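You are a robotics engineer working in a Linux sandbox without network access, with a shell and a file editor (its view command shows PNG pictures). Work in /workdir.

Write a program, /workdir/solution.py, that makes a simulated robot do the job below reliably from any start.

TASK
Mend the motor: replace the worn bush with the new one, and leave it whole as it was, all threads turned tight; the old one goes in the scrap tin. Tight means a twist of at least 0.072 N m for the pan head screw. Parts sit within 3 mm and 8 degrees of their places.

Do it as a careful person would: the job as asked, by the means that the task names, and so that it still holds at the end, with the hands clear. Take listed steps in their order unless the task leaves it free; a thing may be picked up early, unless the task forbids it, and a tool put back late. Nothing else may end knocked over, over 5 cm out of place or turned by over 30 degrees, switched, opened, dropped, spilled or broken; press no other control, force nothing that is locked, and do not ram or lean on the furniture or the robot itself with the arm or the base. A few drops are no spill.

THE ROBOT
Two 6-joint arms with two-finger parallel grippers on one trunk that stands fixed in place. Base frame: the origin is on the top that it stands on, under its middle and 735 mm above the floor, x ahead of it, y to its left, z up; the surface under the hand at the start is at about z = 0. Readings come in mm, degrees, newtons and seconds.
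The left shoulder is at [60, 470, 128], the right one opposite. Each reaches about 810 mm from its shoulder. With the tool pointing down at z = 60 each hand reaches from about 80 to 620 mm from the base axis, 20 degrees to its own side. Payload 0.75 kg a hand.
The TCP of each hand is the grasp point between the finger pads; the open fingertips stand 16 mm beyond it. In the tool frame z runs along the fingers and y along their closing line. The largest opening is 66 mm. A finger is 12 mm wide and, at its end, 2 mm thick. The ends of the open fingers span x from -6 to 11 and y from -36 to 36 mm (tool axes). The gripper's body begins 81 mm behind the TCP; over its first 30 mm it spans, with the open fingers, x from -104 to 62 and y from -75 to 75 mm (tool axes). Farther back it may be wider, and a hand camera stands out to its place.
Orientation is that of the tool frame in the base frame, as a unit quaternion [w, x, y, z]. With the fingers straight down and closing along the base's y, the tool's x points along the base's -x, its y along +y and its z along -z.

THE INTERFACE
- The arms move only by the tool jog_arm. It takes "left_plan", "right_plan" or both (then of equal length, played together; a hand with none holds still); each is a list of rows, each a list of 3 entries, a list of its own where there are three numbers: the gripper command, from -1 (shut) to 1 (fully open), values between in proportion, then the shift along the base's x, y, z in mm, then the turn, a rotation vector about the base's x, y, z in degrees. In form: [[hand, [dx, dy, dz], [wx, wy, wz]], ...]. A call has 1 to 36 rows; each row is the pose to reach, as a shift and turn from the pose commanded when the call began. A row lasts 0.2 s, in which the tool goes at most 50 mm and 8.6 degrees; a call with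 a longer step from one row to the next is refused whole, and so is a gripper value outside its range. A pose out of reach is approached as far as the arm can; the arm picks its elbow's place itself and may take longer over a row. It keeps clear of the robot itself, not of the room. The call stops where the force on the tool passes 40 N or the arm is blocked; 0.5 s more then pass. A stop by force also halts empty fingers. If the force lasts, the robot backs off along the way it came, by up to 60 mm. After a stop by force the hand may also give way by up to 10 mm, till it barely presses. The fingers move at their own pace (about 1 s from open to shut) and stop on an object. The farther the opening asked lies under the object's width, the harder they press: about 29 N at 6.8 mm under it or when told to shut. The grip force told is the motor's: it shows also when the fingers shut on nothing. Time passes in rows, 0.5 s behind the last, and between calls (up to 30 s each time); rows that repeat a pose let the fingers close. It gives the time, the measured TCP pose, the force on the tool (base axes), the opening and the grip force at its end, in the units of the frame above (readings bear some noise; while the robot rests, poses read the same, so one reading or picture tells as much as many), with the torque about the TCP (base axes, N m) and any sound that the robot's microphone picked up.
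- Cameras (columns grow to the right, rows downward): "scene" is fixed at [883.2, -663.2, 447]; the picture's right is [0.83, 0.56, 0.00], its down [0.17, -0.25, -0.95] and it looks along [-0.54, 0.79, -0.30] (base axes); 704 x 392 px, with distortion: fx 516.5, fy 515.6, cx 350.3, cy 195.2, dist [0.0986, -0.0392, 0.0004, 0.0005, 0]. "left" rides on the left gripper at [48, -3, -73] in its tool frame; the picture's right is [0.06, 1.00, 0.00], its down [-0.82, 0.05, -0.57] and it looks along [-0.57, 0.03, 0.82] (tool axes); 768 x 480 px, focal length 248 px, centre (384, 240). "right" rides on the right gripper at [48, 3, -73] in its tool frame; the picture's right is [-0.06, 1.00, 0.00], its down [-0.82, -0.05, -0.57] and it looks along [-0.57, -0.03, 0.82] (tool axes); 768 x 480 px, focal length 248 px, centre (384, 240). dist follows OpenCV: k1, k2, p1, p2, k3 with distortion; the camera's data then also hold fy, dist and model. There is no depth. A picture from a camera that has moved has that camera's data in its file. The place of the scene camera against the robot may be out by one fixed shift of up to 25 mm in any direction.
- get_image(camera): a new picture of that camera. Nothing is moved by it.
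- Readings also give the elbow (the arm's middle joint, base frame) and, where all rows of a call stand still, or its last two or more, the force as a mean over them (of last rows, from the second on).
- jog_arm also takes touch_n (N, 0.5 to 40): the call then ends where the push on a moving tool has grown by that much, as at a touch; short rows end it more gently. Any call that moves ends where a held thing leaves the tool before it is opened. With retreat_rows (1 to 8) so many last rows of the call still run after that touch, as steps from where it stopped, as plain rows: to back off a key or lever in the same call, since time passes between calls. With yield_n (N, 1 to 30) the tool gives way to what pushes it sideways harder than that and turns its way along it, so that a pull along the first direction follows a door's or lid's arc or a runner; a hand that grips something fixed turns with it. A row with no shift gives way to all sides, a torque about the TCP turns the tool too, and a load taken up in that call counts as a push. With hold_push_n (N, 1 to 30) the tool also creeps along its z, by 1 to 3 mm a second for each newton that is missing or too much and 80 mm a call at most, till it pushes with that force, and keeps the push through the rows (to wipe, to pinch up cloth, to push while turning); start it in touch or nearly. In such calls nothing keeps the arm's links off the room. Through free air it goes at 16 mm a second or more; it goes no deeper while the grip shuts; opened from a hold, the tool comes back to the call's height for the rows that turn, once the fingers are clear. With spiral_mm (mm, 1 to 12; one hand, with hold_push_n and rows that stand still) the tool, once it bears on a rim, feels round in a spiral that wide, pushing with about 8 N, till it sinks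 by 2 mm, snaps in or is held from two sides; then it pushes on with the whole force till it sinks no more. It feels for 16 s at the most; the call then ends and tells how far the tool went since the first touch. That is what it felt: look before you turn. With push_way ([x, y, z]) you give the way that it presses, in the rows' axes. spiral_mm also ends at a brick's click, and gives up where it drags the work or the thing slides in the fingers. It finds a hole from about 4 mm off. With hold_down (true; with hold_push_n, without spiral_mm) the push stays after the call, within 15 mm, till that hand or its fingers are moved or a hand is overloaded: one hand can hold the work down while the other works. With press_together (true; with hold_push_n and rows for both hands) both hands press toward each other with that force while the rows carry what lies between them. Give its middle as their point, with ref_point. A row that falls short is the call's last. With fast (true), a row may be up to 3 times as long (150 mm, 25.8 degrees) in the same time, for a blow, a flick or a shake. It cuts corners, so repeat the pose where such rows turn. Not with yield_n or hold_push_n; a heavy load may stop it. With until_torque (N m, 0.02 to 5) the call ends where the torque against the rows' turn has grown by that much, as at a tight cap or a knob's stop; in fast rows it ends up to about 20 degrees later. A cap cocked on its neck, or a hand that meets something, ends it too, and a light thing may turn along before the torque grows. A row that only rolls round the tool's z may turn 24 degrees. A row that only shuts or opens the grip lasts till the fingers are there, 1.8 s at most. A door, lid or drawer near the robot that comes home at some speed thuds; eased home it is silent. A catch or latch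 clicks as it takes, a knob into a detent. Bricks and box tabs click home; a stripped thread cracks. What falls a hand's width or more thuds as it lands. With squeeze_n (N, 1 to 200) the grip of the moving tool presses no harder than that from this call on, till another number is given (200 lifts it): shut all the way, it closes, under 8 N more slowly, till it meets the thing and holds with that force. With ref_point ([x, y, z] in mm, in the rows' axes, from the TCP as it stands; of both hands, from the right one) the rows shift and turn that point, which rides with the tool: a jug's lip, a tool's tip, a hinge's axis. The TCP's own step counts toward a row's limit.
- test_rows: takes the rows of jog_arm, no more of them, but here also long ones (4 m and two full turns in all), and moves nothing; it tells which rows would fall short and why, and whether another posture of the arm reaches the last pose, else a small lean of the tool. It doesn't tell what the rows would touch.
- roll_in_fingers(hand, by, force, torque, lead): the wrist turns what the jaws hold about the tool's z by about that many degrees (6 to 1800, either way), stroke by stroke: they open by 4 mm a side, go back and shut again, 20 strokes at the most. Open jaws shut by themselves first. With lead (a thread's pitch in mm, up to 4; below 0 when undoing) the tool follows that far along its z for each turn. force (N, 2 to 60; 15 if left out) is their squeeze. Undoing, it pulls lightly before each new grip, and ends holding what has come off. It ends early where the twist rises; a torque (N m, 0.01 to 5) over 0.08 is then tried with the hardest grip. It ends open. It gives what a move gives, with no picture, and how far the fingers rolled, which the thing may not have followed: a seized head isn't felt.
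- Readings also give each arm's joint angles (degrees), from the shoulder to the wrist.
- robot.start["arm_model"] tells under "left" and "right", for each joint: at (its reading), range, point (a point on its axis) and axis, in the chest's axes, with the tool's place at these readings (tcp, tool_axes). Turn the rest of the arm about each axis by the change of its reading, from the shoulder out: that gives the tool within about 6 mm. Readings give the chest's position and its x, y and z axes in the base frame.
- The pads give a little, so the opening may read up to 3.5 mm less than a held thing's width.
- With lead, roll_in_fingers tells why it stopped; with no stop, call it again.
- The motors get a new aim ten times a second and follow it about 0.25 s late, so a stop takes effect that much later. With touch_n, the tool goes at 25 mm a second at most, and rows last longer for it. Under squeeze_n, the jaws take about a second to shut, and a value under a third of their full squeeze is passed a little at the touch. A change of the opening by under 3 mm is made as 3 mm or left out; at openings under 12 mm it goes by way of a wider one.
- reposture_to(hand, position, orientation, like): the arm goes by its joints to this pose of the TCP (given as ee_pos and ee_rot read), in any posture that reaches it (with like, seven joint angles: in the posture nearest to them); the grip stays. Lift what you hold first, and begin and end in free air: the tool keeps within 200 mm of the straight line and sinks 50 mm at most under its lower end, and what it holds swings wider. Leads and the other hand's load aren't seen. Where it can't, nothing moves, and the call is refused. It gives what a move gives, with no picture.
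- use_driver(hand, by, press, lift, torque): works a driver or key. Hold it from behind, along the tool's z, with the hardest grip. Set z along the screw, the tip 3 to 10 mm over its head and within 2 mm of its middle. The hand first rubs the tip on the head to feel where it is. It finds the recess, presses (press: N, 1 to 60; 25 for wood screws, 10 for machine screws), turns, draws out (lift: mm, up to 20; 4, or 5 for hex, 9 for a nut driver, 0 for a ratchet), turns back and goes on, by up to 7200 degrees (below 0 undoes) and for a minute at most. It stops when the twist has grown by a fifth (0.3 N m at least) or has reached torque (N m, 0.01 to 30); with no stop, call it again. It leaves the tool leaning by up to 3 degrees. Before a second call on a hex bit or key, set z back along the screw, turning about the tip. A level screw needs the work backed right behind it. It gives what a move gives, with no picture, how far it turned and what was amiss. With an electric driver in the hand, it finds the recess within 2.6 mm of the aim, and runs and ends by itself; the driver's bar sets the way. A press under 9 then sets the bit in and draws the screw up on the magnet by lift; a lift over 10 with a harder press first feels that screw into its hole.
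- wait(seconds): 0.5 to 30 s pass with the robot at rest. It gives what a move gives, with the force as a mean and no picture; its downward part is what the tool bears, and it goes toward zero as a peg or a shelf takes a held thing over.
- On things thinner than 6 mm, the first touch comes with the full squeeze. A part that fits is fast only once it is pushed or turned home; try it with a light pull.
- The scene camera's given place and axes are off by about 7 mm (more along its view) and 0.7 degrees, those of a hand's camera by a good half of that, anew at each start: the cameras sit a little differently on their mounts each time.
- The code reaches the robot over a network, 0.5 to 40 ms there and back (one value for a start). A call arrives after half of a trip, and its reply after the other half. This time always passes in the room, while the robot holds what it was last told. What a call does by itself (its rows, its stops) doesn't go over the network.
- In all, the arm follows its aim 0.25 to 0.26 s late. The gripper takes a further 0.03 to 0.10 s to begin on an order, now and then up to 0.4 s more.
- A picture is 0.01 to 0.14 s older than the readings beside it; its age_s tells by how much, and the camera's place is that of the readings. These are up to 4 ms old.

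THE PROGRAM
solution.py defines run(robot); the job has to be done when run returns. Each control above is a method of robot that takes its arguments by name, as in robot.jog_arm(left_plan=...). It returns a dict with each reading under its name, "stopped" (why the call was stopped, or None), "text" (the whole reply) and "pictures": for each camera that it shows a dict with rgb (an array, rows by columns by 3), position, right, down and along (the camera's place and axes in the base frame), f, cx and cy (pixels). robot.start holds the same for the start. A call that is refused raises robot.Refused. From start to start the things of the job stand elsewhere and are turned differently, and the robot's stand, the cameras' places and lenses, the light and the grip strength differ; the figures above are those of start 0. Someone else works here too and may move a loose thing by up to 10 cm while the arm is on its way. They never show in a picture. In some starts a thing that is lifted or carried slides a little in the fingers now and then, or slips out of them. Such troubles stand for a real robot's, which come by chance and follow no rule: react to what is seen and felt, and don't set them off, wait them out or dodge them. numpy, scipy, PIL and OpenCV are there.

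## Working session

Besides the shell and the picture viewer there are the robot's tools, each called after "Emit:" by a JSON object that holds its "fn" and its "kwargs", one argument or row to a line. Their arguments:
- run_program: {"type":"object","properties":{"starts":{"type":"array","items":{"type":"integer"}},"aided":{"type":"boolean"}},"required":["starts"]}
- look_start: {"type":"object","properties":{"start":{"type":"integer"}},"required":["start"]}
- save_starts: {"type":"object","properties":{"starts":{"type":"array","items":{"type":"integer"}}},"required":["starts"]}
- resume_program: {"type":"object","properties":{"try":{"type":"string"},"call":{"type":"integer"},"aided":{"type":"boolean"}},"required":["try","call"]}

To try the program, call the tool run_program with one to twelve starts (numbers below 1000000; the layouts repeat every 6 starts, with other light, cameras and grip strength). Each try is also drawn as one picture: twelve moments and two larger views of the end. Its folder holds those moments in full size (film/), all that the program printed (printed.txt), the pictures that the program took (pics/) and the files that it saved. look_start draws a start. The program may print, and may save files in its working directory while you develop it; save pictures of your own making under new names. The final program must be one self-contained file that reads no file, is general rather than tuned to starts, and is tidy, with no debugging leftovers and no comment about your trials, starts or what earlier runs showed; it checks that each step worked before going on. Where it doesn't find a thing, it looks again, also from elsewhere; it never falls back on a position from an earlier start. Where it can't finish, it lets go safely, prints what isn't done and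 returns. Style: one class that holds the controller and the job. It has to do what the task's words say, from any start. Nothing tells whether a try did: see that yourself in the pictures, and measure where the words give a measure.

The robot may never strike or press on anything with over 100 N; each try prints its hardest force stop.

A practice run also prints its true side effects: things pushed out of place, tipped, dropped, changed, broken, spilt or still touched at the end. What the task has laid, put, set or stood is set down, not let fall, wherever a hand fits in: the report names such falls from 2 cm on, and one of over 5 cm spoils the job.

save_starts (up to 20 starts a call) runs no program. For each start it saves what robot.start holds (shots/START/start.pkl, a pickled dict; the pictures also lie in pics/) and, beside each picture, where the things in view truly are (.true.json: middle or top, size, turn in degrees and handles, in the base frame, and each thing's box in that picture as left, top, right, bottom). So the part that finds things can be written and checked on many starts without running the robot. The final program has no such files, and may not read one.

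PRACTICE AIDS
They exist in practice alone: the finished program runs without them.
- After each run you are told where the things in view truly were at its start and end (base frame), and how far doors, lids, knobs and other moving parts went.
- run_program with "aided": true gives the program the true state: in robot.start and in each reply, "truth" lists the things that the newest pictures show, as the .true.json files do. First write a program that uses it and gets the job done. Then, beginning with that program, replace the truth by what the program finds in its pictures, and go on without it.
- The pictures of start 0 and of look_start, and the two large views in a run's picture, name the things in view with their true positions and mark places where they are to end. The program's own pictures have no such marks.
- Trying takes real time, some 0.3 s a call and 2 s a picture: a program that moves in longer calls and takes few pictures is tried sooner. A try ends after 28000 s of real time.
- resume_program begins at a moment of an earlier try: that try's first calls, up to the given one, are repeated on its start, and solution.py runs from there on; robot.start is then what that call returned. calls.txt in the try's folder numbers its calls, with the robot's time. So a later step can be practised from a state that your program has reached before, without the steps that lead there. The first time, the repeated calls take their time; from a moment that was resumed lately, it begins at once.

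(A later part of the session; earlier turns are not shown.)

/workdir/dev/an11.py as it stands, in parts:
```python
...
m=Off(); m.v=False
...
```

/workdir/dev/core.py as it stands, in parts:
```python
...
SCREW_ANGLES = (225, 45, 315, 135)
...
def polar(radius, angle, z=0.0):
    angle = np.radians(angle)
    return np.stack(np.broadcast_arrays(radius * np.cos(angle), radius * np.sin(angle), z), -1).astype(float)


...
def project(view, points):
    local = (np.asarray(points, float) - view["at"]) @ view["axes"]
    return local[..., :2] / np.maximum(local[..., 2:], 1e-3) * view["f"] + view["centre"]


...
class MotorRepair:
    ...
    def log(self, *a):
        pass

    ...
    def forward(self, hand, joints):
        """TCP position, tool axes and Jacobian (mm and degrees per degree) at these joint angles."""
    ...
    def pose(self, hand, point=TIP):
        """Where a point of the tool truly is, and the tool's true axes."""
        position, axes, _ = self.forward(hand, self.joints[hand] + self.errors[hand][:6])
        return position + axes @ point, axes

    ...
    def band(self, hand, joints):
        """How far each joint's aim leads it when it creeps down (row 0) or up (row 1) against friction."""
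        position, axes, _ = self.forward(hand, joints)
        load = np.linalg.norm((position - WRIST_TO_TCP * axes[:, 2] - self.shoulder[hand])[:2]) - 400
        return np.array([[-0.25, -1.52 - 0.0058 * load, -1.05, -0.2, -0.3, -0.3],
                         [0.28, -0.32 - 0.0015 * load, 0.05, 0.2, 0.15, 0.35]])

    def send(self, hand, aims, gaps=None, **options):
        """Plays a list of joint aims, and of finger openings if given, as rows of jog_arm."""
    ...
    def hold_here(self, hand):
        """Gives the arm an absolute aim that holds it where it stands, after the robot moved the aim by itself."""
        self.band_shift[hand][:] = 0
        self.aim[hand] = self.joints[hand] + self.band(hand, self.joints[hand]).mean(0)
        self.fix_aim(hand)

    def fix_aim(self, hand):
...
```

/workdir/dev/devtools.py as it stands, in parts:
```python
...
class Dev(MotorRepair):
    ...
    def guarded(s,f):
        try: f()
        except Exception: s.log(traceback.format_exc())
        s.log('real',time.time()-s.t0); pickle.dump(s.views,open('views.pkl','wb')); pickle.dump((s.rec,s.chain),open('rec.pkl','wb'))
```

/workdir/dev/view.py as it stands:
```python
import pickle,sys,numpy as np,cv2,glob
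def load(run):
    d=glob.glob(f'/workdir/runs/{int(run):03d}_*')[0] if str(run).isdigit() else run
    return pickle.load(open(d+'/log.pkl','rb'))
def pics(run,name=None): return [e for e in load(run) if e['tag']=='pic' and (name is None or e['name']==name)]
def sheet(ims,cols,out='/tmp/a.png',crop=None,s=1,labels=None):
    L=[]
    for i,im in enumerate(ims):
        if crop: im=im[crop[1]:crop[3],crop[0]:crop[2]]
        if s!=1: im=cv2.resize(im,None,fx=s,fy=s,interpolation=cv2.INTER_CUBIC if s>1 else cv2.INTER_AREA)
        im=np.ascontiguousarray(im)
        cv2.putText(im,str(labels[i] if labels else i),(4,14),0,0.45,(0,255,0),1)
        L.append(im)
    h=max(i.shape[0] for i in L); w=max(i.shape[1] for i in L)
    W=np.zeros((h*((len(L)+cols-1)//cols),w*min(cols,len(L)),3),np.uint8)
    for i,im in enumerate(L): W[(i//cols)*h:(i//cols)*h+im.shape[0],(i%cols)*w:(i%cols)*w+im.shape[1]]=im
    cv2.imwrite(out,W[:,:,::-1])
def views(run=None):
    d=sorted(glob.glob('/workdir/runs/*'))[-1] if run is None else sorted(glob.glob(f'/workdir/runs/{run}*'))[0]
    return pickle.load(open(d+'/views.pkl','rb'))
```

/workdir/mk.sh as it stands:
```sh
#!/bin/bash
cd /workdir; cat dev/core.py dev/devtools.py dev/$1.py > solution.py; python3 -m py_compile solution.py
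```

View /tmp/a.png

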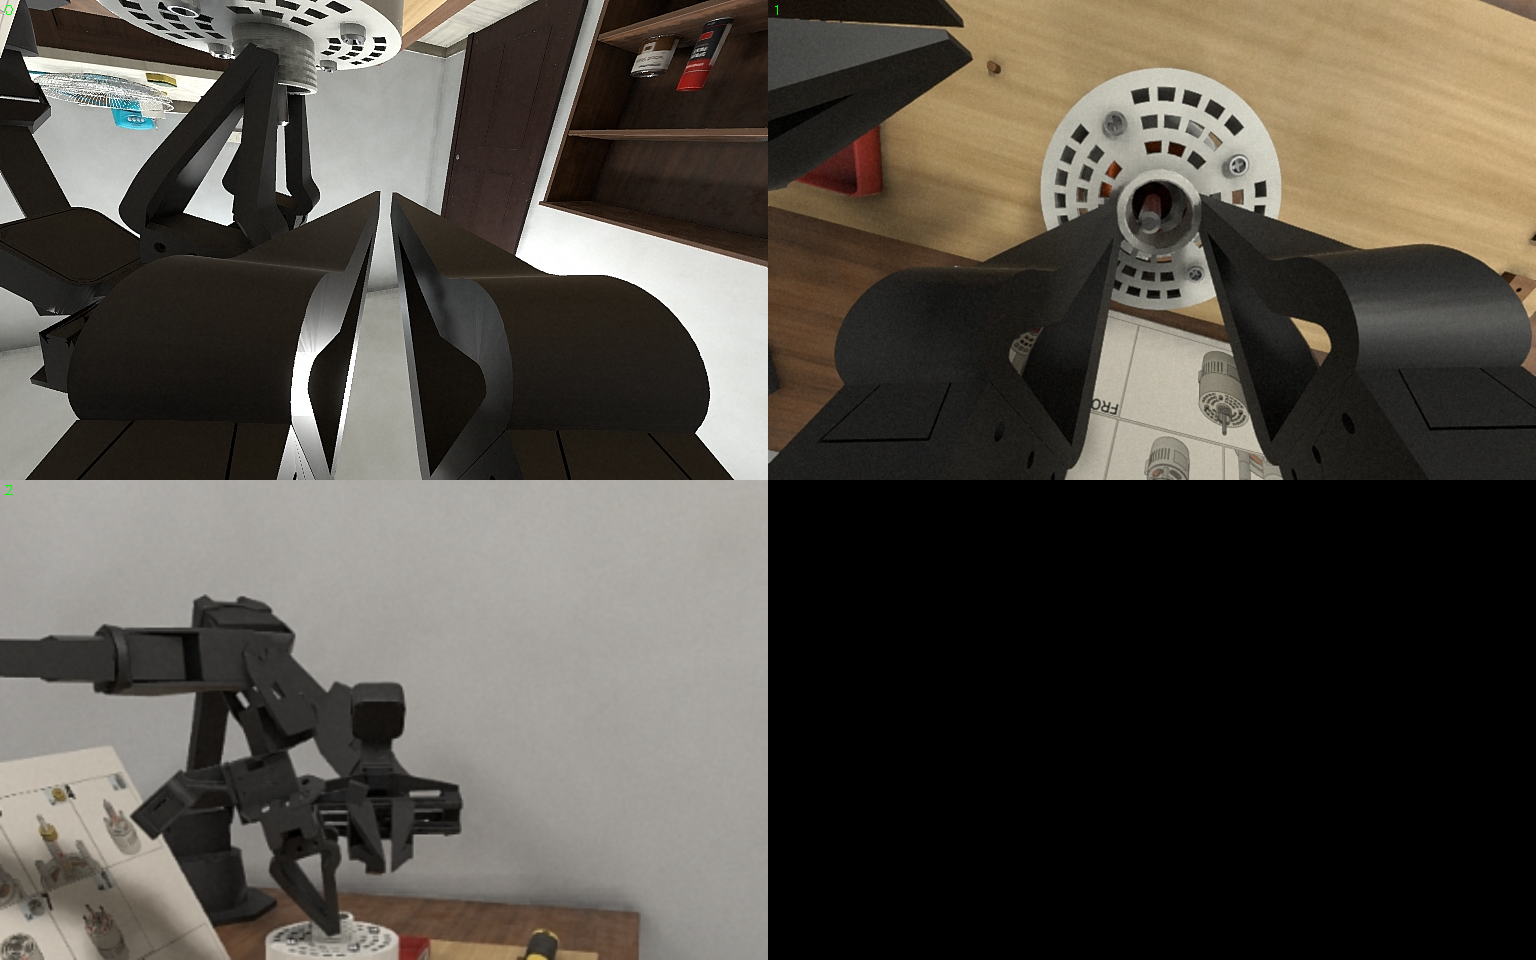

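```bash
cd /workdir; cat > dev/an16.py <<'E'
import sys; sys.path.insert(0,'/workdir/dev')
from an11 import *
run,lo,hi=sys.argv[1],int(sys.argv[2]),int(sys.argv[3])
rec,chain=pickle.load(open(sorted(glob.glob(f'runs/{run}*'))[0]+'/rec.pkl','rb')); m.chain=chain; m.shoulder={h:chain[h]['points'][1] for h in chain}
for r in rec:
    if lo<r['n']<hi and r['hand']=='right':
        p0,A0,_=m.forward('right',r['q0']); p1,A1,_=m.forward('right',r['q']); b=m.band('right',r['q0'])
        print(r['n'],len(r['aims']),'lead',r['aims'][-1]-r['q']-b.mean(0),'tap0',(r['aims'][0]-r['q0']-b.mean(0))[:3] if len(r['aims'])==2 else '','dq',r['q']-r['q0'],'dp',(p1+A1@[3,0,22]-p0-A0@[3,0,22]).round(1))
print(r['q'],b)
E
python3 dev/an16.py 042 674 694 | cut -c1-200;  python3 dev/an16.py 042 766 800 | cut -c1-200
```

```text
675 2 lead [-0.03 -0.01 -0.52 -0.18  0.59  0.15] tap0 [-0.04 -1.51  0.9 ] dq [-0.01 -0.23  0.56  0.19 -0.71 -0.1 ] dp [-0.2  0.8 -0.7]
676 2 lead [-0.04  0.04 -0.12 -0.09 -0.11  0.12] tap0 [-0.49 -1.5  -0.23] dq [-0.07 -0.26 -0.11  0.1   0.29 -0.08] dp [-0.2 -0.7  2.9]
677 2 lead [ 0.04 -0.01 -0.02 -0.   -0.5   0.05] tap0 [-0.44  0.01  0.64] dq [-0.11  0.02 -0.08  0.01  0.39 -0.  ] dp [ 0.  -1.6 -0. ]
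678 2 lead [ 0.06  0.13 -0.16 -0.06 -0.34  0.02] tap0 [ 0.42  1.46 -1.17] dq [-0.01  0.09 -0.18  0.07  0.23 -0.01] dp [-0.2  0.   0.1]
679 2 lead [ 0.06 -0.01 -0.02 -0.1  -0.37  0.18] tap0 [ 0.45  1.58 -1.22] dq [ 0.01  0.28 -0.35  0.11  0.26 -0.21] dp [-0.1  0.6 -0.8]
682 2 lead [ 0.03 -0.15 -0.09 -0.12 -0.47  0.22] tap0 [ 0.02  1.59 -0.12] dq [-0.    0.18 -0.03 -0.9  -0.1   0.39] dp [ 2.9 -1.9 -1.2]
683 2 lead [ 0.06 -0.2  -0.1   0.01 -0.17  0.22] tap0 [ 0.03  1.59 -0.09] dq [-0.04  0.23  0.01 -0.13 -0.3  -0.  ] dp [ 1.3  0.3 -2. ]
684 2 lead [ 0.03  0.02 -0.44 -0.11 -0.19  0.21] tap0 [ 0.06  1.59 -0.1 ] dq [0.04 0.01 0.34 0.12 0.02 0.01] dp [-1.6 -0.5 -2.2]
685 2 lead [ 0.03  0.05 -0.45 -0.12 -0.1   0.21] tap0 [ 0.03  1.51 -0.44] dq [-0.   -0.02  0.    0.   -0.1   0.  ] dp [0.2 0.3 0.2]
686 2 lead [ 0.02 -0.17 -0.14 -0.11 -0.3   0.21] tap0 [ 0.03  1.64 -0.45] dq [ 0.01  0.2  -0.31 -0.    0.21 -0.  ] dp [ 0.3  0.3 -0.2]
687 2 lead [ 0.03 -0.11 -0.12 -0.02 -0.26  0.21] tap0 [ 0.02  1.71 -0.14] dq [-0.01  0.14 -0.02 -0.1  -0.04  0.  ] dp [ 0.5 -0.1 -1.2]
688 2 lead [ 0.04 -0.08 -0.02 -0.09 -0.26  0.21] tap0 [ 0.03  1.54 -0.12] dq [-0.01  0.11 -0.09  0.07 -0.   -0.01] dp [ 0.1  0.4 -0.5]
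691 2 lead [ 0.01  0.48 -0.4   0.06  0.34  0.19] tap0 [ 0.04 -1.54  0.  ] dq [ 0.03 -0.45  0.4  -0.17 -0.69 -0.01] dp [1.  0.6 2.6]
692 2 lead [ 0.02  0.21 -0.35 -0.11 -0.31  0.14] tap0 [ 0.01 -1.54 -0.4 ] dq [-0.01 -0.18 -0.05  0.16  0.65  0.05] dp [-1.8 -1.4  1.4]
693 2 lead [ 0.03  0.52 -0.53 -0.1   0.32  0.19] tap0 [ 0.02 -1.53 -0.35] dq [-0.01 -0.49  0.18 -0.   -0.63 -0.05] dp [1.1 1.2 4.1]
[  49.87   31.48   59.69   -5.51   78.3  -147.42] [[-0.25 -2.15 -1.05 -0.2  -0.3  -0.3 ]
 [ 0.28 -0.48  0.05  0.2   0.15  0.35]]
767 2 lead [-0.01 -0.06 -0.12 -0.2  -0.11  0.16] tap0 [ 0.01  1.42 -0.11] dq [ 0.03  0.16  0.01 -0.19  1.18 -0.02] dp [-2.5 -3.8 -2.4]
768 2 lead [-0.   -0.01 -0.14 -0.1   0.01  0.16] tap0 [-0.01  1.43 -0.12] dq [-0.01  0.12  0.03 -0.1  -0.12  0.  ] dp [ 0.6 -0.1 -1.2]
769 2 lead [-0.01  0.07 -0.09 -0.01 -0.3   0.16] tap0 [-0.    1.43 -0.14] dq [ 0.01  0.03 -0.05 -0.1   0.31  0.  ] dp [-0.4 -1.  -0.2]
770 2 lead [ 0.   -0.1  -0.06 -0.2   0.14  0.16] tap0 [-0.01  1.53 -0.09] dq [-0.01  0.2  -0.04  0.19 -0.45 -0.  ] dp [ 0.7  1.8 -1.5]
771 2 lead [-0.02  0.12 -0.72 -0.2   0.96  0.17] tap0 [ 0.    1.36 -0.06] dq [ 0.02 -0.02  0.67 -0.   -0.82 -0.01] dp [ 0.1  0.5 -3.2]
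774 2 lead [-0.01  0.58 -0.91 -0.21  0.68  0.14] tap0 [-0.01 -1.22 -0.69] dq [ 0.   -0.48  0.21  0.01  0.22  0.03] dp [-1.1 -1.2  3.2]
775 2 lead [-0.    0.2  -0.54 -0.09 -0.14  0.13] tap0 [-0.01 -1.22 -0.91] dq [-0.01 -0.1  -0.37 -0.12  0.82  0.01] dp [-0.6 -1.7  2.6]
776 2 lead [ 0.    0.23 -0.52 -0.09  0.18  0.16] tap0 [-0.   -1.22 -0.54] dq [-0.01 -0.12 -0.02 -0.01 -0.32 -0.03] dp [0.9 0.9 1.5]
777 2 lead [ 0.01  0.28 -0.72  0.12  0.4   0.15] tap0 [ 0.   -1.05 -0.52] dq [-0.01 -0.18  0.2  -0.21 -0.22  0.01] dp [ 0.7 -0.5  0.8]
780 2 lead [ 0.15  0.29 -0.44 -0.22  0.07  0.08] tap0 [ 0.52  1.52 -1.44] dq [ 0.03  0.14 -0.19  0.23 -0.68 -0.2 ] dp [1.3 3.3 0.2]
781 2 lead [ 0.09  0.2  -0.22 -0.01 -0.28  0.07] tap0 [ 0.45  1.38 -1.26] dq [ 0.02  0.1  -0.23  0.01  0.28 -0.18] dp [-0.3  0.   0.2]
782 2 lead [ 0.09  0.06 -0.12 -0.1  -0.02  0.05] tap0 [ 0.45  1.46 -1.34] dq [ 0.01  0.3  -0.38  0.1   0.02 -0.11] dp [ 0.6  1.4 -0.6]
785 2 lead [ 0.05 -0.24 -0.1   0.06  0.18 -0.22] tap0 [ 0.07  1.5  -0.18] dq [ 0.02  0.38 -0.08 -0.01  0.41 -0.13] dp [-0.9 -0.8 -3.5]
786 2 lead [ 0.06 -0.41 -0.12 -0.25  0.19  0.06] tap0 [ 0.05  1.5  -0.1 ] dq [-0.01  0.55  0.02  0.31 -0.01 -0.28] dp [-0.9  0.6 -5.5]
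789 2 lead [ 0.06  0.2  -0.62 -0.26  0.69  0.04] tap0 [ 0.06 -1.23 -0.12] dq [ 0.   -0.07  0.5   0.   -0.5   0.01] dp [-0.1 -0.  -2. ]
790 2 lead [ 0.06  0.25 -0.7  -0.18  0.7   0.05] tap0 [ 0.06 -1.33 -0.62] dq [-0.01 -0.11  0.08 -0.08 -0.01 -0.  ] dp [ 0.1 -0.4  0.7]
791 2 lead [ 0.07  0.44 -0.93 -0.14  0.77  0.05] tap0 [ 0.06 -1.33 -0.7 ] dq [-0.01 -0.3   0.24 -0.04 -0.08 -0.  ] dp [-0.2 -0.6  1.5]
792 2 lead [ 0.05  0.12 -0.69 -0.14  0.33  0.05] tap0 [ 0.07 -1.33 -0.93] dq [ 0.02  0.01 -0.24  0.    0.44 -0.  ] dp [-0.6 -0.4  1. ]
793 2 lead [ 0.03  0.19 -0.31 -0.02  0.07  0.05] tap0 [ 0.05 -1.33 -0.69] dq [ 0.02 -0.05 -0.38 -0.12  0.26 -0.  ] dp [0.6 0.2 2.6]
794 2 lead [ 0.01  0.18 -0.1  -0.15 -0.24  0.03] tap0 [ 0.03 -1.33 -0.31] dq [ 0.03 -0.04 -0.21  0.13  0.31  0.03] dp [-0.8  0.2  1.4]
795 2 lead [-0.11  0.13 -0.01 -0.02  0.11 -0.16] tap0 [ 0.01 -1.33 -0.1 ] dq [ 0.11  0.01 -0.1  -0.14 -0.35  0.18] dp [0.7 1.7 0.8]
796 2 lead [-0.12  0.16 -0.1  -0.05  0.2  -0.13] tap0 [-0.11 -1.33 -0.01] dq [ 0.01 -0.02  0.1   0.03 -0.09 -0.02] dp [-0.2  0.1 -0.3]
797 2 lead [-0.1   0.31 -0.52 -0.15  0.65 -0.13] tap0 [-0.12 -1.43 -0.1 ] dq [-0.02 -0.18  0.42  0.09 -0.45  0.  ] dp [-0.1  0.2 -0.5]
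798 2 lead [-0.09  0.5  -0.81 -0.22  0.58 -0.13] tap0 [-0.1  -1.53 -0.52] dq [-0.   -0.36  0.29  0.07  0.07 -0.01] dp [-1.1 -0.9  1.7]
799 2 lead [-0.06  0.74 -0.87 -0.02  0.52 -0.12] tap0 [-0.09 -1.53 -0.81] dq [-0.03 -0.6   0.06 -0.19  0.06 -0.01] dp [ 0.5 -1.   5.5]
[  49.87   31.48   59.69   -5.51   78.3  -147.42] [[-0.25 -2.16 -1.05 -0.2  -0.3  -0.3 ]
 [ 0.28 -0.48  0.05  0.2   0.15  0.35]]
```

```bash
cd /workdir; cat > dev/exp24.py <<'E'
def run(robot):
    s=Dev(robot,'/workdir/runs/042_start3/ck_watch.pkl'); s.guarded(lambda: go(s))
def go(s):
    h='right'; top=s.cap[0]
    def rep(tag):
        s.log(tag,'lead',s.aim[h]-s.joints[h]-s.band(h,s.joints[h]).mean(0),'q',s.joints[h],s.pose(h,top)[0]-s.motor[:3])
    s.hold_here(h); rep('hold')
    a=s.aim[h].copy()
    for k in range(6):
        s.aim[h]=a+[0,0.02*(k%2),0,0,0,0]; s.fix_aim(h); rep('repo')
    for k in range(6):
        s.send(h,[a+[0,0.02*(k%2),0,0,0,0]]); rep('jog')
    for k in range(14):
        s.aim[h]=a+[0,0.5+0.08*k,0,0,0,0]; s.fix_aim(h); rep('down')
    b=s.aim[h].copy()
    for k in range(14):
        s.aim[h]=b-[0,1.2+0.1*k,0,0,0,0]; s.fix_aim(h); rep('up')
E
./mk.sh exp24
```

```text
(no output)
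```

Emit:
{"fn": "resume_program", "kwargs": {
  "try": "042_start3",
  "call": 668
}}

```text
start 3: the program ran to its end; ended at 1295 s after 41 calls; force stops 0; side effects: mo cover is still touched; picture: runs/043_start3/film.png
truly, at the start (base frame, mm): new bush middle [480.0, 100.0, 22.0], turned 90.0 degrees; vented end cap middle [430.0, -50.0, 104.0], turned 90.0 degrees; pan head screw middle [405.0, -75.0, 110.0], turned 90.0 degrees; pan head screw middle [455.0, -75.0, 110.0], turned 90.0 degrees; pan head screw middle [455.0, -24.0, 110.0], turned 90.0 degrees; scrap tin top [390.0, 250.0, 16.0], turned 90.0 degrees; motor leaflet middle [180.0, -73.0, 133.0], turned 88.0 degrees; customer motor middle [415.0, -50.0, 87.0], turned 90.0 degrees; scrap tin middle [390.0, 250.0, 23.0], turned 90.0 degrees; motor service board middle [460.0, -50.0, 19.0], turned 90.0 degrees; service screwdriver middle [560.0, 240.0, 27.0], turned -90.0 degrees
truly, at the end (base frame, mm): oil slinger middle [429.0, -50.0, 115.0], turned 83.0 degrees; vented end cap middle [431.0, -53.0, 127.0], turned 90.0 degrees; bush retainer middle [430.0, -50.0, 96.0], turned 94.0 degrees; pan head screw middle [406.0, -77.0, 134.0], turned 171.0 degrees; pan head screw middle [456.0, -78.0, 133.0], turned 126.0 degrees; pan head screw middle [458.0, -27.0, 133.0], turned 116.0 degrees; worn bush middle [390.0, 252.0, 26.0], turned 124.0 degrees; scrap tin top [390.0, 250.0, 16.0], turned 90.0 degrees; customer motor middle [414.0, -50.0, 87.0], turned 90.0 degrees; motor service board middle [460.0, -50.0, 19.0], turned 90.0 degrees; motor leaflet middle [180.0, -73.0, 133.0], turned 88.0 degrees; scrap tin middle [390.0, 250.0, 23.0], turned 90.0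 degrees; service screwdriver middle [560.0, 240.0, 27.0], turned -90.0 degrees
```

```bash
cd /workdir; ./L 230
```

```text
[669 1266s] hold lead [-0.   -0.01 -0.1   0.01 -0.09 -0.08] q [  49.54   32.01   57.83   -5.58   79.91 -147.91] [ 0.72 -2.89 21.55]
[670 1267s] repo lead [-0.   -0.01 -0.1   0.01 -0.09 -0.08] q [  49.54   32.     57.82   -5.58   79.92 -147.91] [ 0.72 -2.89 21.65]
[671 1268s] repo lead [-0.01  0.02 -0.09  0.01 -0.09 -0.08] q [  49.55   32.     57.81   -5.58   79.91 -147.91] [ 0.71 -2.8  21.74]
[672 1268s] repo lead [-0.01 -0.   -0.09  0.01 -0.09 -0.08] q [  49.55   32.     57.81   -5.58   79.91 -147.91] [ 0.71 -2.8  21.74]
[673 1269s] repo lead [-0.01  0.02 -0.08  0.01 -0.09 -0.08] q [  49.55   31.99   57.81   -5.58   79.91 -147.91] [ 0.71 -2.8  21.84]
[674 1270s] repo lead [-0.01  0.01 -0.09  0.02 -0.08 -0.08] q [  49.56   31.99   57.81   -5.59   79.9  -147.91] [ 0.74 -2.78 21.86]
[675 1270s] repo lead [-0.01  0.03 -0.08  0.03 -0.08 -0.08] q [  49.56   31.98   57.81   -5.59   79.91 -147.91] [ 0.74 -2.78 21.96]
[676 1271s] jog lead [-0.01  0.02 -0.08  0.03 -0.08 -0.08] q [  49.56   31.97   57.81   -5.59   79.91 -147.91] [ 0.74 -2.78 22.06]
[677 1272s] jog lead [-0.02 -0.    0.    0.03 -0.18 -0.08] q [  49.56   32.01   57.72   -5.6    80.01 -147.91] [ 0.67 -2.78 22.06]
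[678 1273s] jog lead [-0.01 -0.02 -0.    0.04 -0.19 -0.08] q [  49.55   32.01   57.73   -5.61   80.01 -147.91] [ 0.78 -2.96 22.06]
[679 1273s] jog lead [-0.02  0.01  0.    0.05 -0.17 -0.08] q [  49.56   32.     57.72   -5.62   80.   -147.91] [ 0.8  -2.85 22.18]
[680 1274s] jog lead [-0.02 -0.    0.01  0.05 -0.18 -0.08] q [  49.56   32.     57.72   -5.62   80.   -147.91] [ 0.8  -2.85 22.27]
[681 1275s] jog lead [-0.01  0.02 -0.    0.03 -0.2  -0.08] q [  49.55   31.99   57.73   -5.6    80.03 -147.91] [ 0.7  -2.95 22.24]
[682 1275s] down lead [-0.04  0.53 -0.01  0.05  0.18 -0.06] q [  49.58   31.96   57.74   -5.62   79.65 -147.93] [ 1.37 -1.67 22.86]
[683 1276s] down lead [-0.04  0.59 -0.    0.03 -0.01 -0.06] q [  49.58   31.98   57.73   -5.6    79.83 -147.93] [ 0.91 -2.17 22.5 ]
[684 1277s] down lead [-0.04  0.65  0.01  0.03  0.01 -0.06] q [  49.58   32.     57.72   -5.6    79.82 -147.93] [ 0.98 -2.09 22.41]
[685 1278s] down lead [-0.04  0.74 -0.03  0.03  0.06 -0.06] q [  49.58   31.99   57.76   -5.6    79.76 -147.93] [ 1.03 -2.04 22.31]
[686 1278s] down lead [-0.04  0.79 -0.01  0.05  0.22 -0.06] q [  49.58   32.02   57.73   -5.62   79.6  -147.93] [ 1.51 -1.52 22.3 ]
[687 1279s] down lead [-0.03  0.6   0.   -0.06 -0.21 -0.09] q [  49.58   32.3    57.72   -5.51   80.04 -147.9 ] [ 0.28 -2.56 19.19]
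[688 1280s] down lead [-0.03  0.64  0.02 -0.06 -0.22 -0.09] q [  49.58   32.34   57.71   -5.51   80.04 -147.9 ] [ 0.3  -2.53 18.85]
[689 1280s] down lead [-0.04  0.71  0.03 -0.06 -0.09 -0.09] q [  49.58   32.35   57.7    -5.51   79.92 -147.9 ] [ 0.6  -2.11 18.91]
[690 1281s] down lead [-0.05  0.76  0.03 -0.1   0.13 -0.1 ] q [  49.59   32.38   57.7    -5.47   79.7  -147.89] [ 0.89 -1.25 18.79]
[691 1282s] down lead [-0.05  0.83  0.02 -0.1   0.13 -0.1 ] q [  49.59   32.39   57.7    -5.47   79.69 -147.89] [ 0.89 -1.25 18.7 ]
[692 1283s] down lead [-0.06  0.95 -0.15 -0.08  0.34 -0.1 ] q [  49.6    32.35   57.88   -5.49   79.49 -147.89] [ 0.91 -1.12 18.2 ]
[693 1283s] down lead [-0.06  1.02 -0.17 -0.09  0.43 -0.08] q [  49.6    32.36   57.9    -5.48   79.4  -147.91] [ 1.01 -0.86 18.03]
[694 1284s] down lead [-0.07  0.57 -0.09  0.02 -0.28 -0.08] q [  49.61   32.9    57.82   -5.59   80.11 -147.91] [-0.13 -2.97 12.67]
[695 1285s] down lead [-0.08  0.66 -0.1   0.04 -0.19 -0.08] q [  49.62   32.89   57.82   -5.61   80.02 -147.91] [ 0.1  -2.73 12.8 ]
[696 1286s] up lead [-0.03 -0.56 -0.11 -0.17 -0.21 -0.1 ] q [  49.58   32.9    57.84   -5.4    80.04 -147.89] [-0.28 -2.62 12.44]
[697 1286s] up lead [-0.   -0.64 -0.11 -0.17 -0.01 -0.09] q [  49.54   32.88   57.84   -5.4    79.84 -147.9 ] [ 0.41 -2.24 12.81]
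[698 1287s] up lead [-0.   -0.72 -0.1  -0.16 -0.21 -0.08] q [  49.54   32.87   57.83   -5.41   80.03 -147.91] [-0.   -2.81 12.85]
[699 1288s] up lead [-0.   -0.81 -0.1  -0.16 -0.21 -0.08] q [  49.54   32.85   57.82   -5.41   80.04 -147.91] [ 0.   -2.81 13.04]
[700 1288s] up lead [ 0.   -0.9   0.13 -0.18 -0.5  -0.08] q [  49.54   32.85   57.59   -5.39   80.32 -147.91] [-0.14 -2.97 14.21]
[701 1289s] up lead [ 0.01 -1.    0.29 -0.18 -0.72 -0.07] q [  49.53   32.85   57.43   -5.39   80.55 -147.92] [-0.19 -3.24 15.01]
[702 1290s] up lead [-0.   -0.94  0.17  0.1  -0.23 -0.01] q [  49.54   32.69   57.56   -5.67   80.06 -147.98] [ 1.38 -2.71 16.46]
[703 1290s] up lead [ 0.   -1.03  0.19  0.11 -0.31 -0.01] q [  49.54   32.67   57.54   -5.68   80.14 -147.98] [ 1.28 -2.93 16.65]
[704 1291s] up lead [ 0.01 -0.74  0.08 -0.17  0.08 -0.  ] q [  49.53   32.27   57.65   -5.4    79.75 -147.99] [ 1.1  -1.48 20.11]
[705 1292s] up lead [ 0.   -0.83  0.1  -0.17  0.01 -0.  ] q [  49.54   32.27   57.62   -5.4    79.82 -147.99] [ 0.98 -1.62 20.21]
[706 1293s] up lead [ 0.01 -0.94  0.13 -0.18 -0.18  0.  ] q [  49.53   32.28   57.6    -5.39   80.01 -147.99] [ 0.61 -2.13 20.13]
[707 1293s] up lead [ 0.03 -0.82  0.06 -0.18 -0.01  0.01] q [  49.51   32.05   57.67   -5.39   79.84 -148.  ] [ 0.99 -1.99 22.09]
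[708 1294s] up lead [ 0.03 -0.91  0.08 -0.18 -0.2   0.01] q [  49.51   32.04   57.65   -5.39   80.03 -148.  ] [ 0.56 -2.47 22.13]
[709 1295s] up lead [ 0.02 -0.96  0.11 -0.19 -0.18  0.01] q [  49.52   31.99   57.61   -5.38   80.01 -148.  ] [ 0.59 -2.23 22.85]
[709 1295s] real 31.78
```

```bash
cd /workdir; cat > dev/exp24.py <<'E'
def run(robot):
    s=Dev(robot,'/workdir/runs/042_start3/ck_watch.pkl'); s.guarded(lambda: go(s))
def go(s):
    h='right'; top=s.cap[0]
    def rep(tag):
        s.log(tag,'dq',s.joints[h]-q0,s.pose(h,top)[0]-s.motor[:3])
    s.hold_here(h); q0=s.joints[h].copy(); rep('hold')
    a=s.aim[h].copy()
    def e(j,v):
        d=np.zeros(6); d[j]=v; return a+d
    for j,amp in ((5,0.8),(5,3.0),(0,0.15)):
      for v in (0.6,-0.6,0.4,-0.4):
        s.send(h,[e(1,v)]); rep(f'out {v}')
        s.send(h,[a]); rep('back')
        s.send(h,[e(j,amp),e(j,-amp)]*3+[a]); rep(f'  wiggle {j} {amp}'[1:])
E
./mk.sh exp24
```

```text
(no output)
```

Emit:
{"fn": "resume_program", "kwargs": {
  "try": "042_start3",
  "call": 668
}}

```text
start 3: the program ran to its end; ended at 1307 s after 37 calls; force stops 0; side effects: mo cover is still touched; picture: runs/044_start3/film.png
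truly, at the start (base frame, mm): new bush middle [480.0, 100.0, 22.0], turned 90.0 degrees; vented end cap middle [430.0, -50.0, 104.0], turned 90.0 degrees; pan head screw middle [405.0, -75.0, 110.0], turned 90.0 degrees; pan head screw middle [455.0, -75.0, 110.0], turned 90.0 degrees; pan head screw middle [455.0, -24.0, 110.0], turned 90.0 degrees; scrap tin top [390.0, 250.0, 16.0], turned 90.0 degrees; motor leaflet middle [180.0, -73.0, 133.0], turned 88.0 degrees; customer motor middle [415.0, -50.0, 87.0], turned 90.0 degrees; scrap tin middle [390.0, 250.0, 23.0], turned 90.0 degrees; motor service board middle [460.0, -50.0, 19.0], turned 90.0 degrees; service screwdriver middle [560.0, 240.0, 27.0], turned -90.0 degrees
truly, at the end (base frame, mm): oil slinger middle [429.0, -50.0, 115.0], turned 83.0 degrees; vented end cap middle [432.0, -53.0, 125.0], turned 90.0 degrees; bush retainer middle [430.0, -50.0, 96.0], turned 94.0 degrees; pan head screw middle [407.0, -27.0, 132.0], turned 166.0 degrees; pan head screw middle [407.0, -78.0, 132.0], turned 171.0 degrees; pan head screw middle [457.0, -78.0, 131.0], turned 126.0 degrees; pan head screw middle [459.0, -27.0, 131.0], turned 116.0 degrees; customer motor middle [414.0, -50.0, 87.0], turned 90.0 degrees; motor service board middle [460.0, -50.0, 19.0], turned 90.0 degrees; motor leaflet middle [180.0, -73.0, 133.0], turned 88.0 degrees; scrap tin middle [390.0, 250.0, 23.0], turned 90.0 degrees; service screwdriver middle [560.0, 240.0, 27.0], turned -90.0 degrees
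```

```bash
cd /workdir; ./L 230
```

```text
[669 1266s] hold dq [0. 0. 0. 0. 0. 0.] [ 0.71 -2.81 21.55]
[670 1267s] out 0.6 dq [ 0.03 -0.02  0.02 -0.03 -0.27  0.01] [ 1.14 -1.94 21.93]
[671 1268s] back dq [ 0.    0.   -0.08 -0.03  0.3  -0.  ] [ 0.28 -3.52 21.8 ]
[672 1270s]  wiggle 5 0.8 dq [-0.    0.    0.1   0.05  0.01 -0.29] [ 0.33 -3.   20.9 ]
[673 1270s] out -0.6 dq [-0.02 -0.    0.11  0.08 -0.18 -0.29] [ 0.8  -2.56 21.04]
[674 1271s] back dq [-0.01 -0.01  0.09 -0.04 -0.   -0.29] [ 0.67 -3.2  21.13]
[675 1273s]  wiggle 5 0.8 dq [ 0.02 -0.02 -0.1   0.06  0.11 -0.29] [ 0.37 -2.56 22.24]
[676 1274s] out 0.4 dq [ 0.03 -0.01 -0.1  -0.13 -0.1  -0.1 ] [ 1.33 -2.33 22.44]
[677 1274s] back dq [ 0.03 -0.   -0.11 -0.11 -0.   -0.1 ] [ 1.1  -2.56 22.31]
[678 1276s]  wiggle 5 0.8 dq [ 0.02 -0.04  0.02  0.09 -0.06 -0.39] [ 0.41 -2.37 21.84]
[679 1277s] out -0.4 dq [-0.02 -0.04  0.03  0.21 -0.15 -0.37] [ 0.54 -2.06 21.85]
[680 1278s] back dq [-0.   -0.04  0.11  0.18 -0.06 -0.18] [ 0.1  -2.56 21.27]
[681 1280s]  wiggle 5 0.8 dq [-0.02 -0.05  0.11  0.08 -0.26 -0.19] [ 0.95 -2.28 21.57]
[682 1281s] out 0.6 dq [ 0.05 -0.01 -0.04 -0.01  0.37 -0.17] [-0.38 -3.46 21.55]
[683 1281s] back dq [ 0.03  0.01 -0.08  0.09  0.1  -0.17] [ 0.18 -2.44 21.86]
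[684 1283s]  wiggle 5 3.0 dq [ 0.01 -0.02 -0.02  0.   -0.13 -0.59] [ 0.94 -2.25 22.02]
[685 1284s] out -0.6 dq [ 0.01 -0.02 -0.03 -0.   -0.02 -0.39] [ 0.73 -2.6  21.97]
[686 1285s] back dq [ 0.02 -0.03  0.2  -0.04 -0.09 -0.09] [ 0.39 -3.07 20.72]
[687 1287s]  wiggle 5 3.0 dq [ 0.02 -0.05  0.09  0.06  0.03 -0.49] [ 0.06 -2.88 21.37]
[688 1287s] out 0.4 dq [ 0.02 -0.03  0.11  0.19 -0.27 -0.38] [ 0.36 -1.74 21.35]
[689 1288s] back dq [-0.   -0.02  0.11  0.19  0.13 -0.29] [-0.39 -3.09 20.83]
[690 1290s]  wiggle 5 3.0 dq [ 0.01 -0.06  0.09 -0.15 -0.09 -0.18] [ 1.07 -3.13 21.68]
[691 1291s] out -0.4 dq [-0.02 -0.07  0.17 -0.05 -0.3  -0.11] [ 1.24 -2.62 21.48]
[692 1291s] back dq [ 0.03 -0.07  0.17 -0.11 -0.09 -0.09] [ 0.6  -3.09 21.31]
[693 1293s]  wiggle 5 3.0 dq [ 0.03 -0.11  0.17 -0.14 -0.21 -0.27] [ 0.92 -2.78 21.82]
[694 1294s] out 0.6 dq [ 0.02 -0.07  0.1   0.18  0.03 -0.17] [-0.32 -2.61 21.47]
[695 1295s] back dq [ 0.02 -0.07  0.11  0.06 -0.05 -0.21] [ 0.22 -2.68 21.6 ]
[696 1297s]  wiggle 0 0.15 dq [ 0.04 -0.11  0.21 -0.01 -0.29 -0.2 ] [ 0.6  -2.29 21.61]
[697 1298s] out -0.6 dq [ 0.01 -0.11  0.19  0.18 -0.21 -0.18] [ 0.13 -2.21 21.56]
[698 1298s] back dq [ 0.04 -0.09  0.13 -0.01 -0.18 -0.2 ] [ 0.52 -2.39 21.82]
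[699 1300s]  wiggle 0 0.15 dq [ 0.02 -0.07 -0.1   0.08  0.13 -0.18] [ 0.23 -2.59 22.72]
[700 1301s] out 0.4 dq [ 0.03 -0.05 -0.11  0.07 -0.18 -0.18] [ 0.92 -1.54 22.92]
[701 1302s] back dq [ 0.04 -0.1  -0.1   0.11  0.35 -0.17] [-0.49 -3.07 22.72]
[702 1304s]  wiggle 0 0.15 dq [-0.05 -0.04 -0.39  0.17  0.41 -0.28] [ 0.53 -2.85 23.83]
[703 1304s] out -0.4 dq [-0.08 -0.04 -0.35  0.06  0.26 -0.31] [ 1.3  -2.95 23.88]
[704 1305s] back dq [-0.03 -0.08 -0.24 -0.   -0.21 -0.27] [ 2.   -1.73 23.99]
[705 1307s]  wiggle 0 0.15 dq [-0.07 -0.1   0.2  -0.02 -0.39 -0.27] [ 1.65 -2.7  21.65]
[705 1307s] real 47.86
```

```bash
cd /workdir; cat > /tmp/v.py <<'E'
import sys; sys.path.insert(0,'dev')
from an11 import *
V=views('042')
L=[v for v in V if v['hand']=='left']
ims=[]
for v in L:
    im=cv2.resize(v['rgb'][0:100,130:420],None,fx=2.6,fy=2.6,interpolation=cv2.INTER_CUBIC)
    for f in v['cap']+polar(36,SCREW_ANGLES)@v['capaxes'].T:
        p=project(v,f); cv2.circle(im,tuple(((p-[130,0]+.5)*2.6).astype(int).tolist()),2,(255,0,0),-1)
    ims.append(im[::-1,::-1])
sheet(ims,2,labels=[f"{v['kind']} {v['cap'][2]-115:.1f}" for v in L])
E
python3 /tmp/v.py
```

```text
(no output)
```

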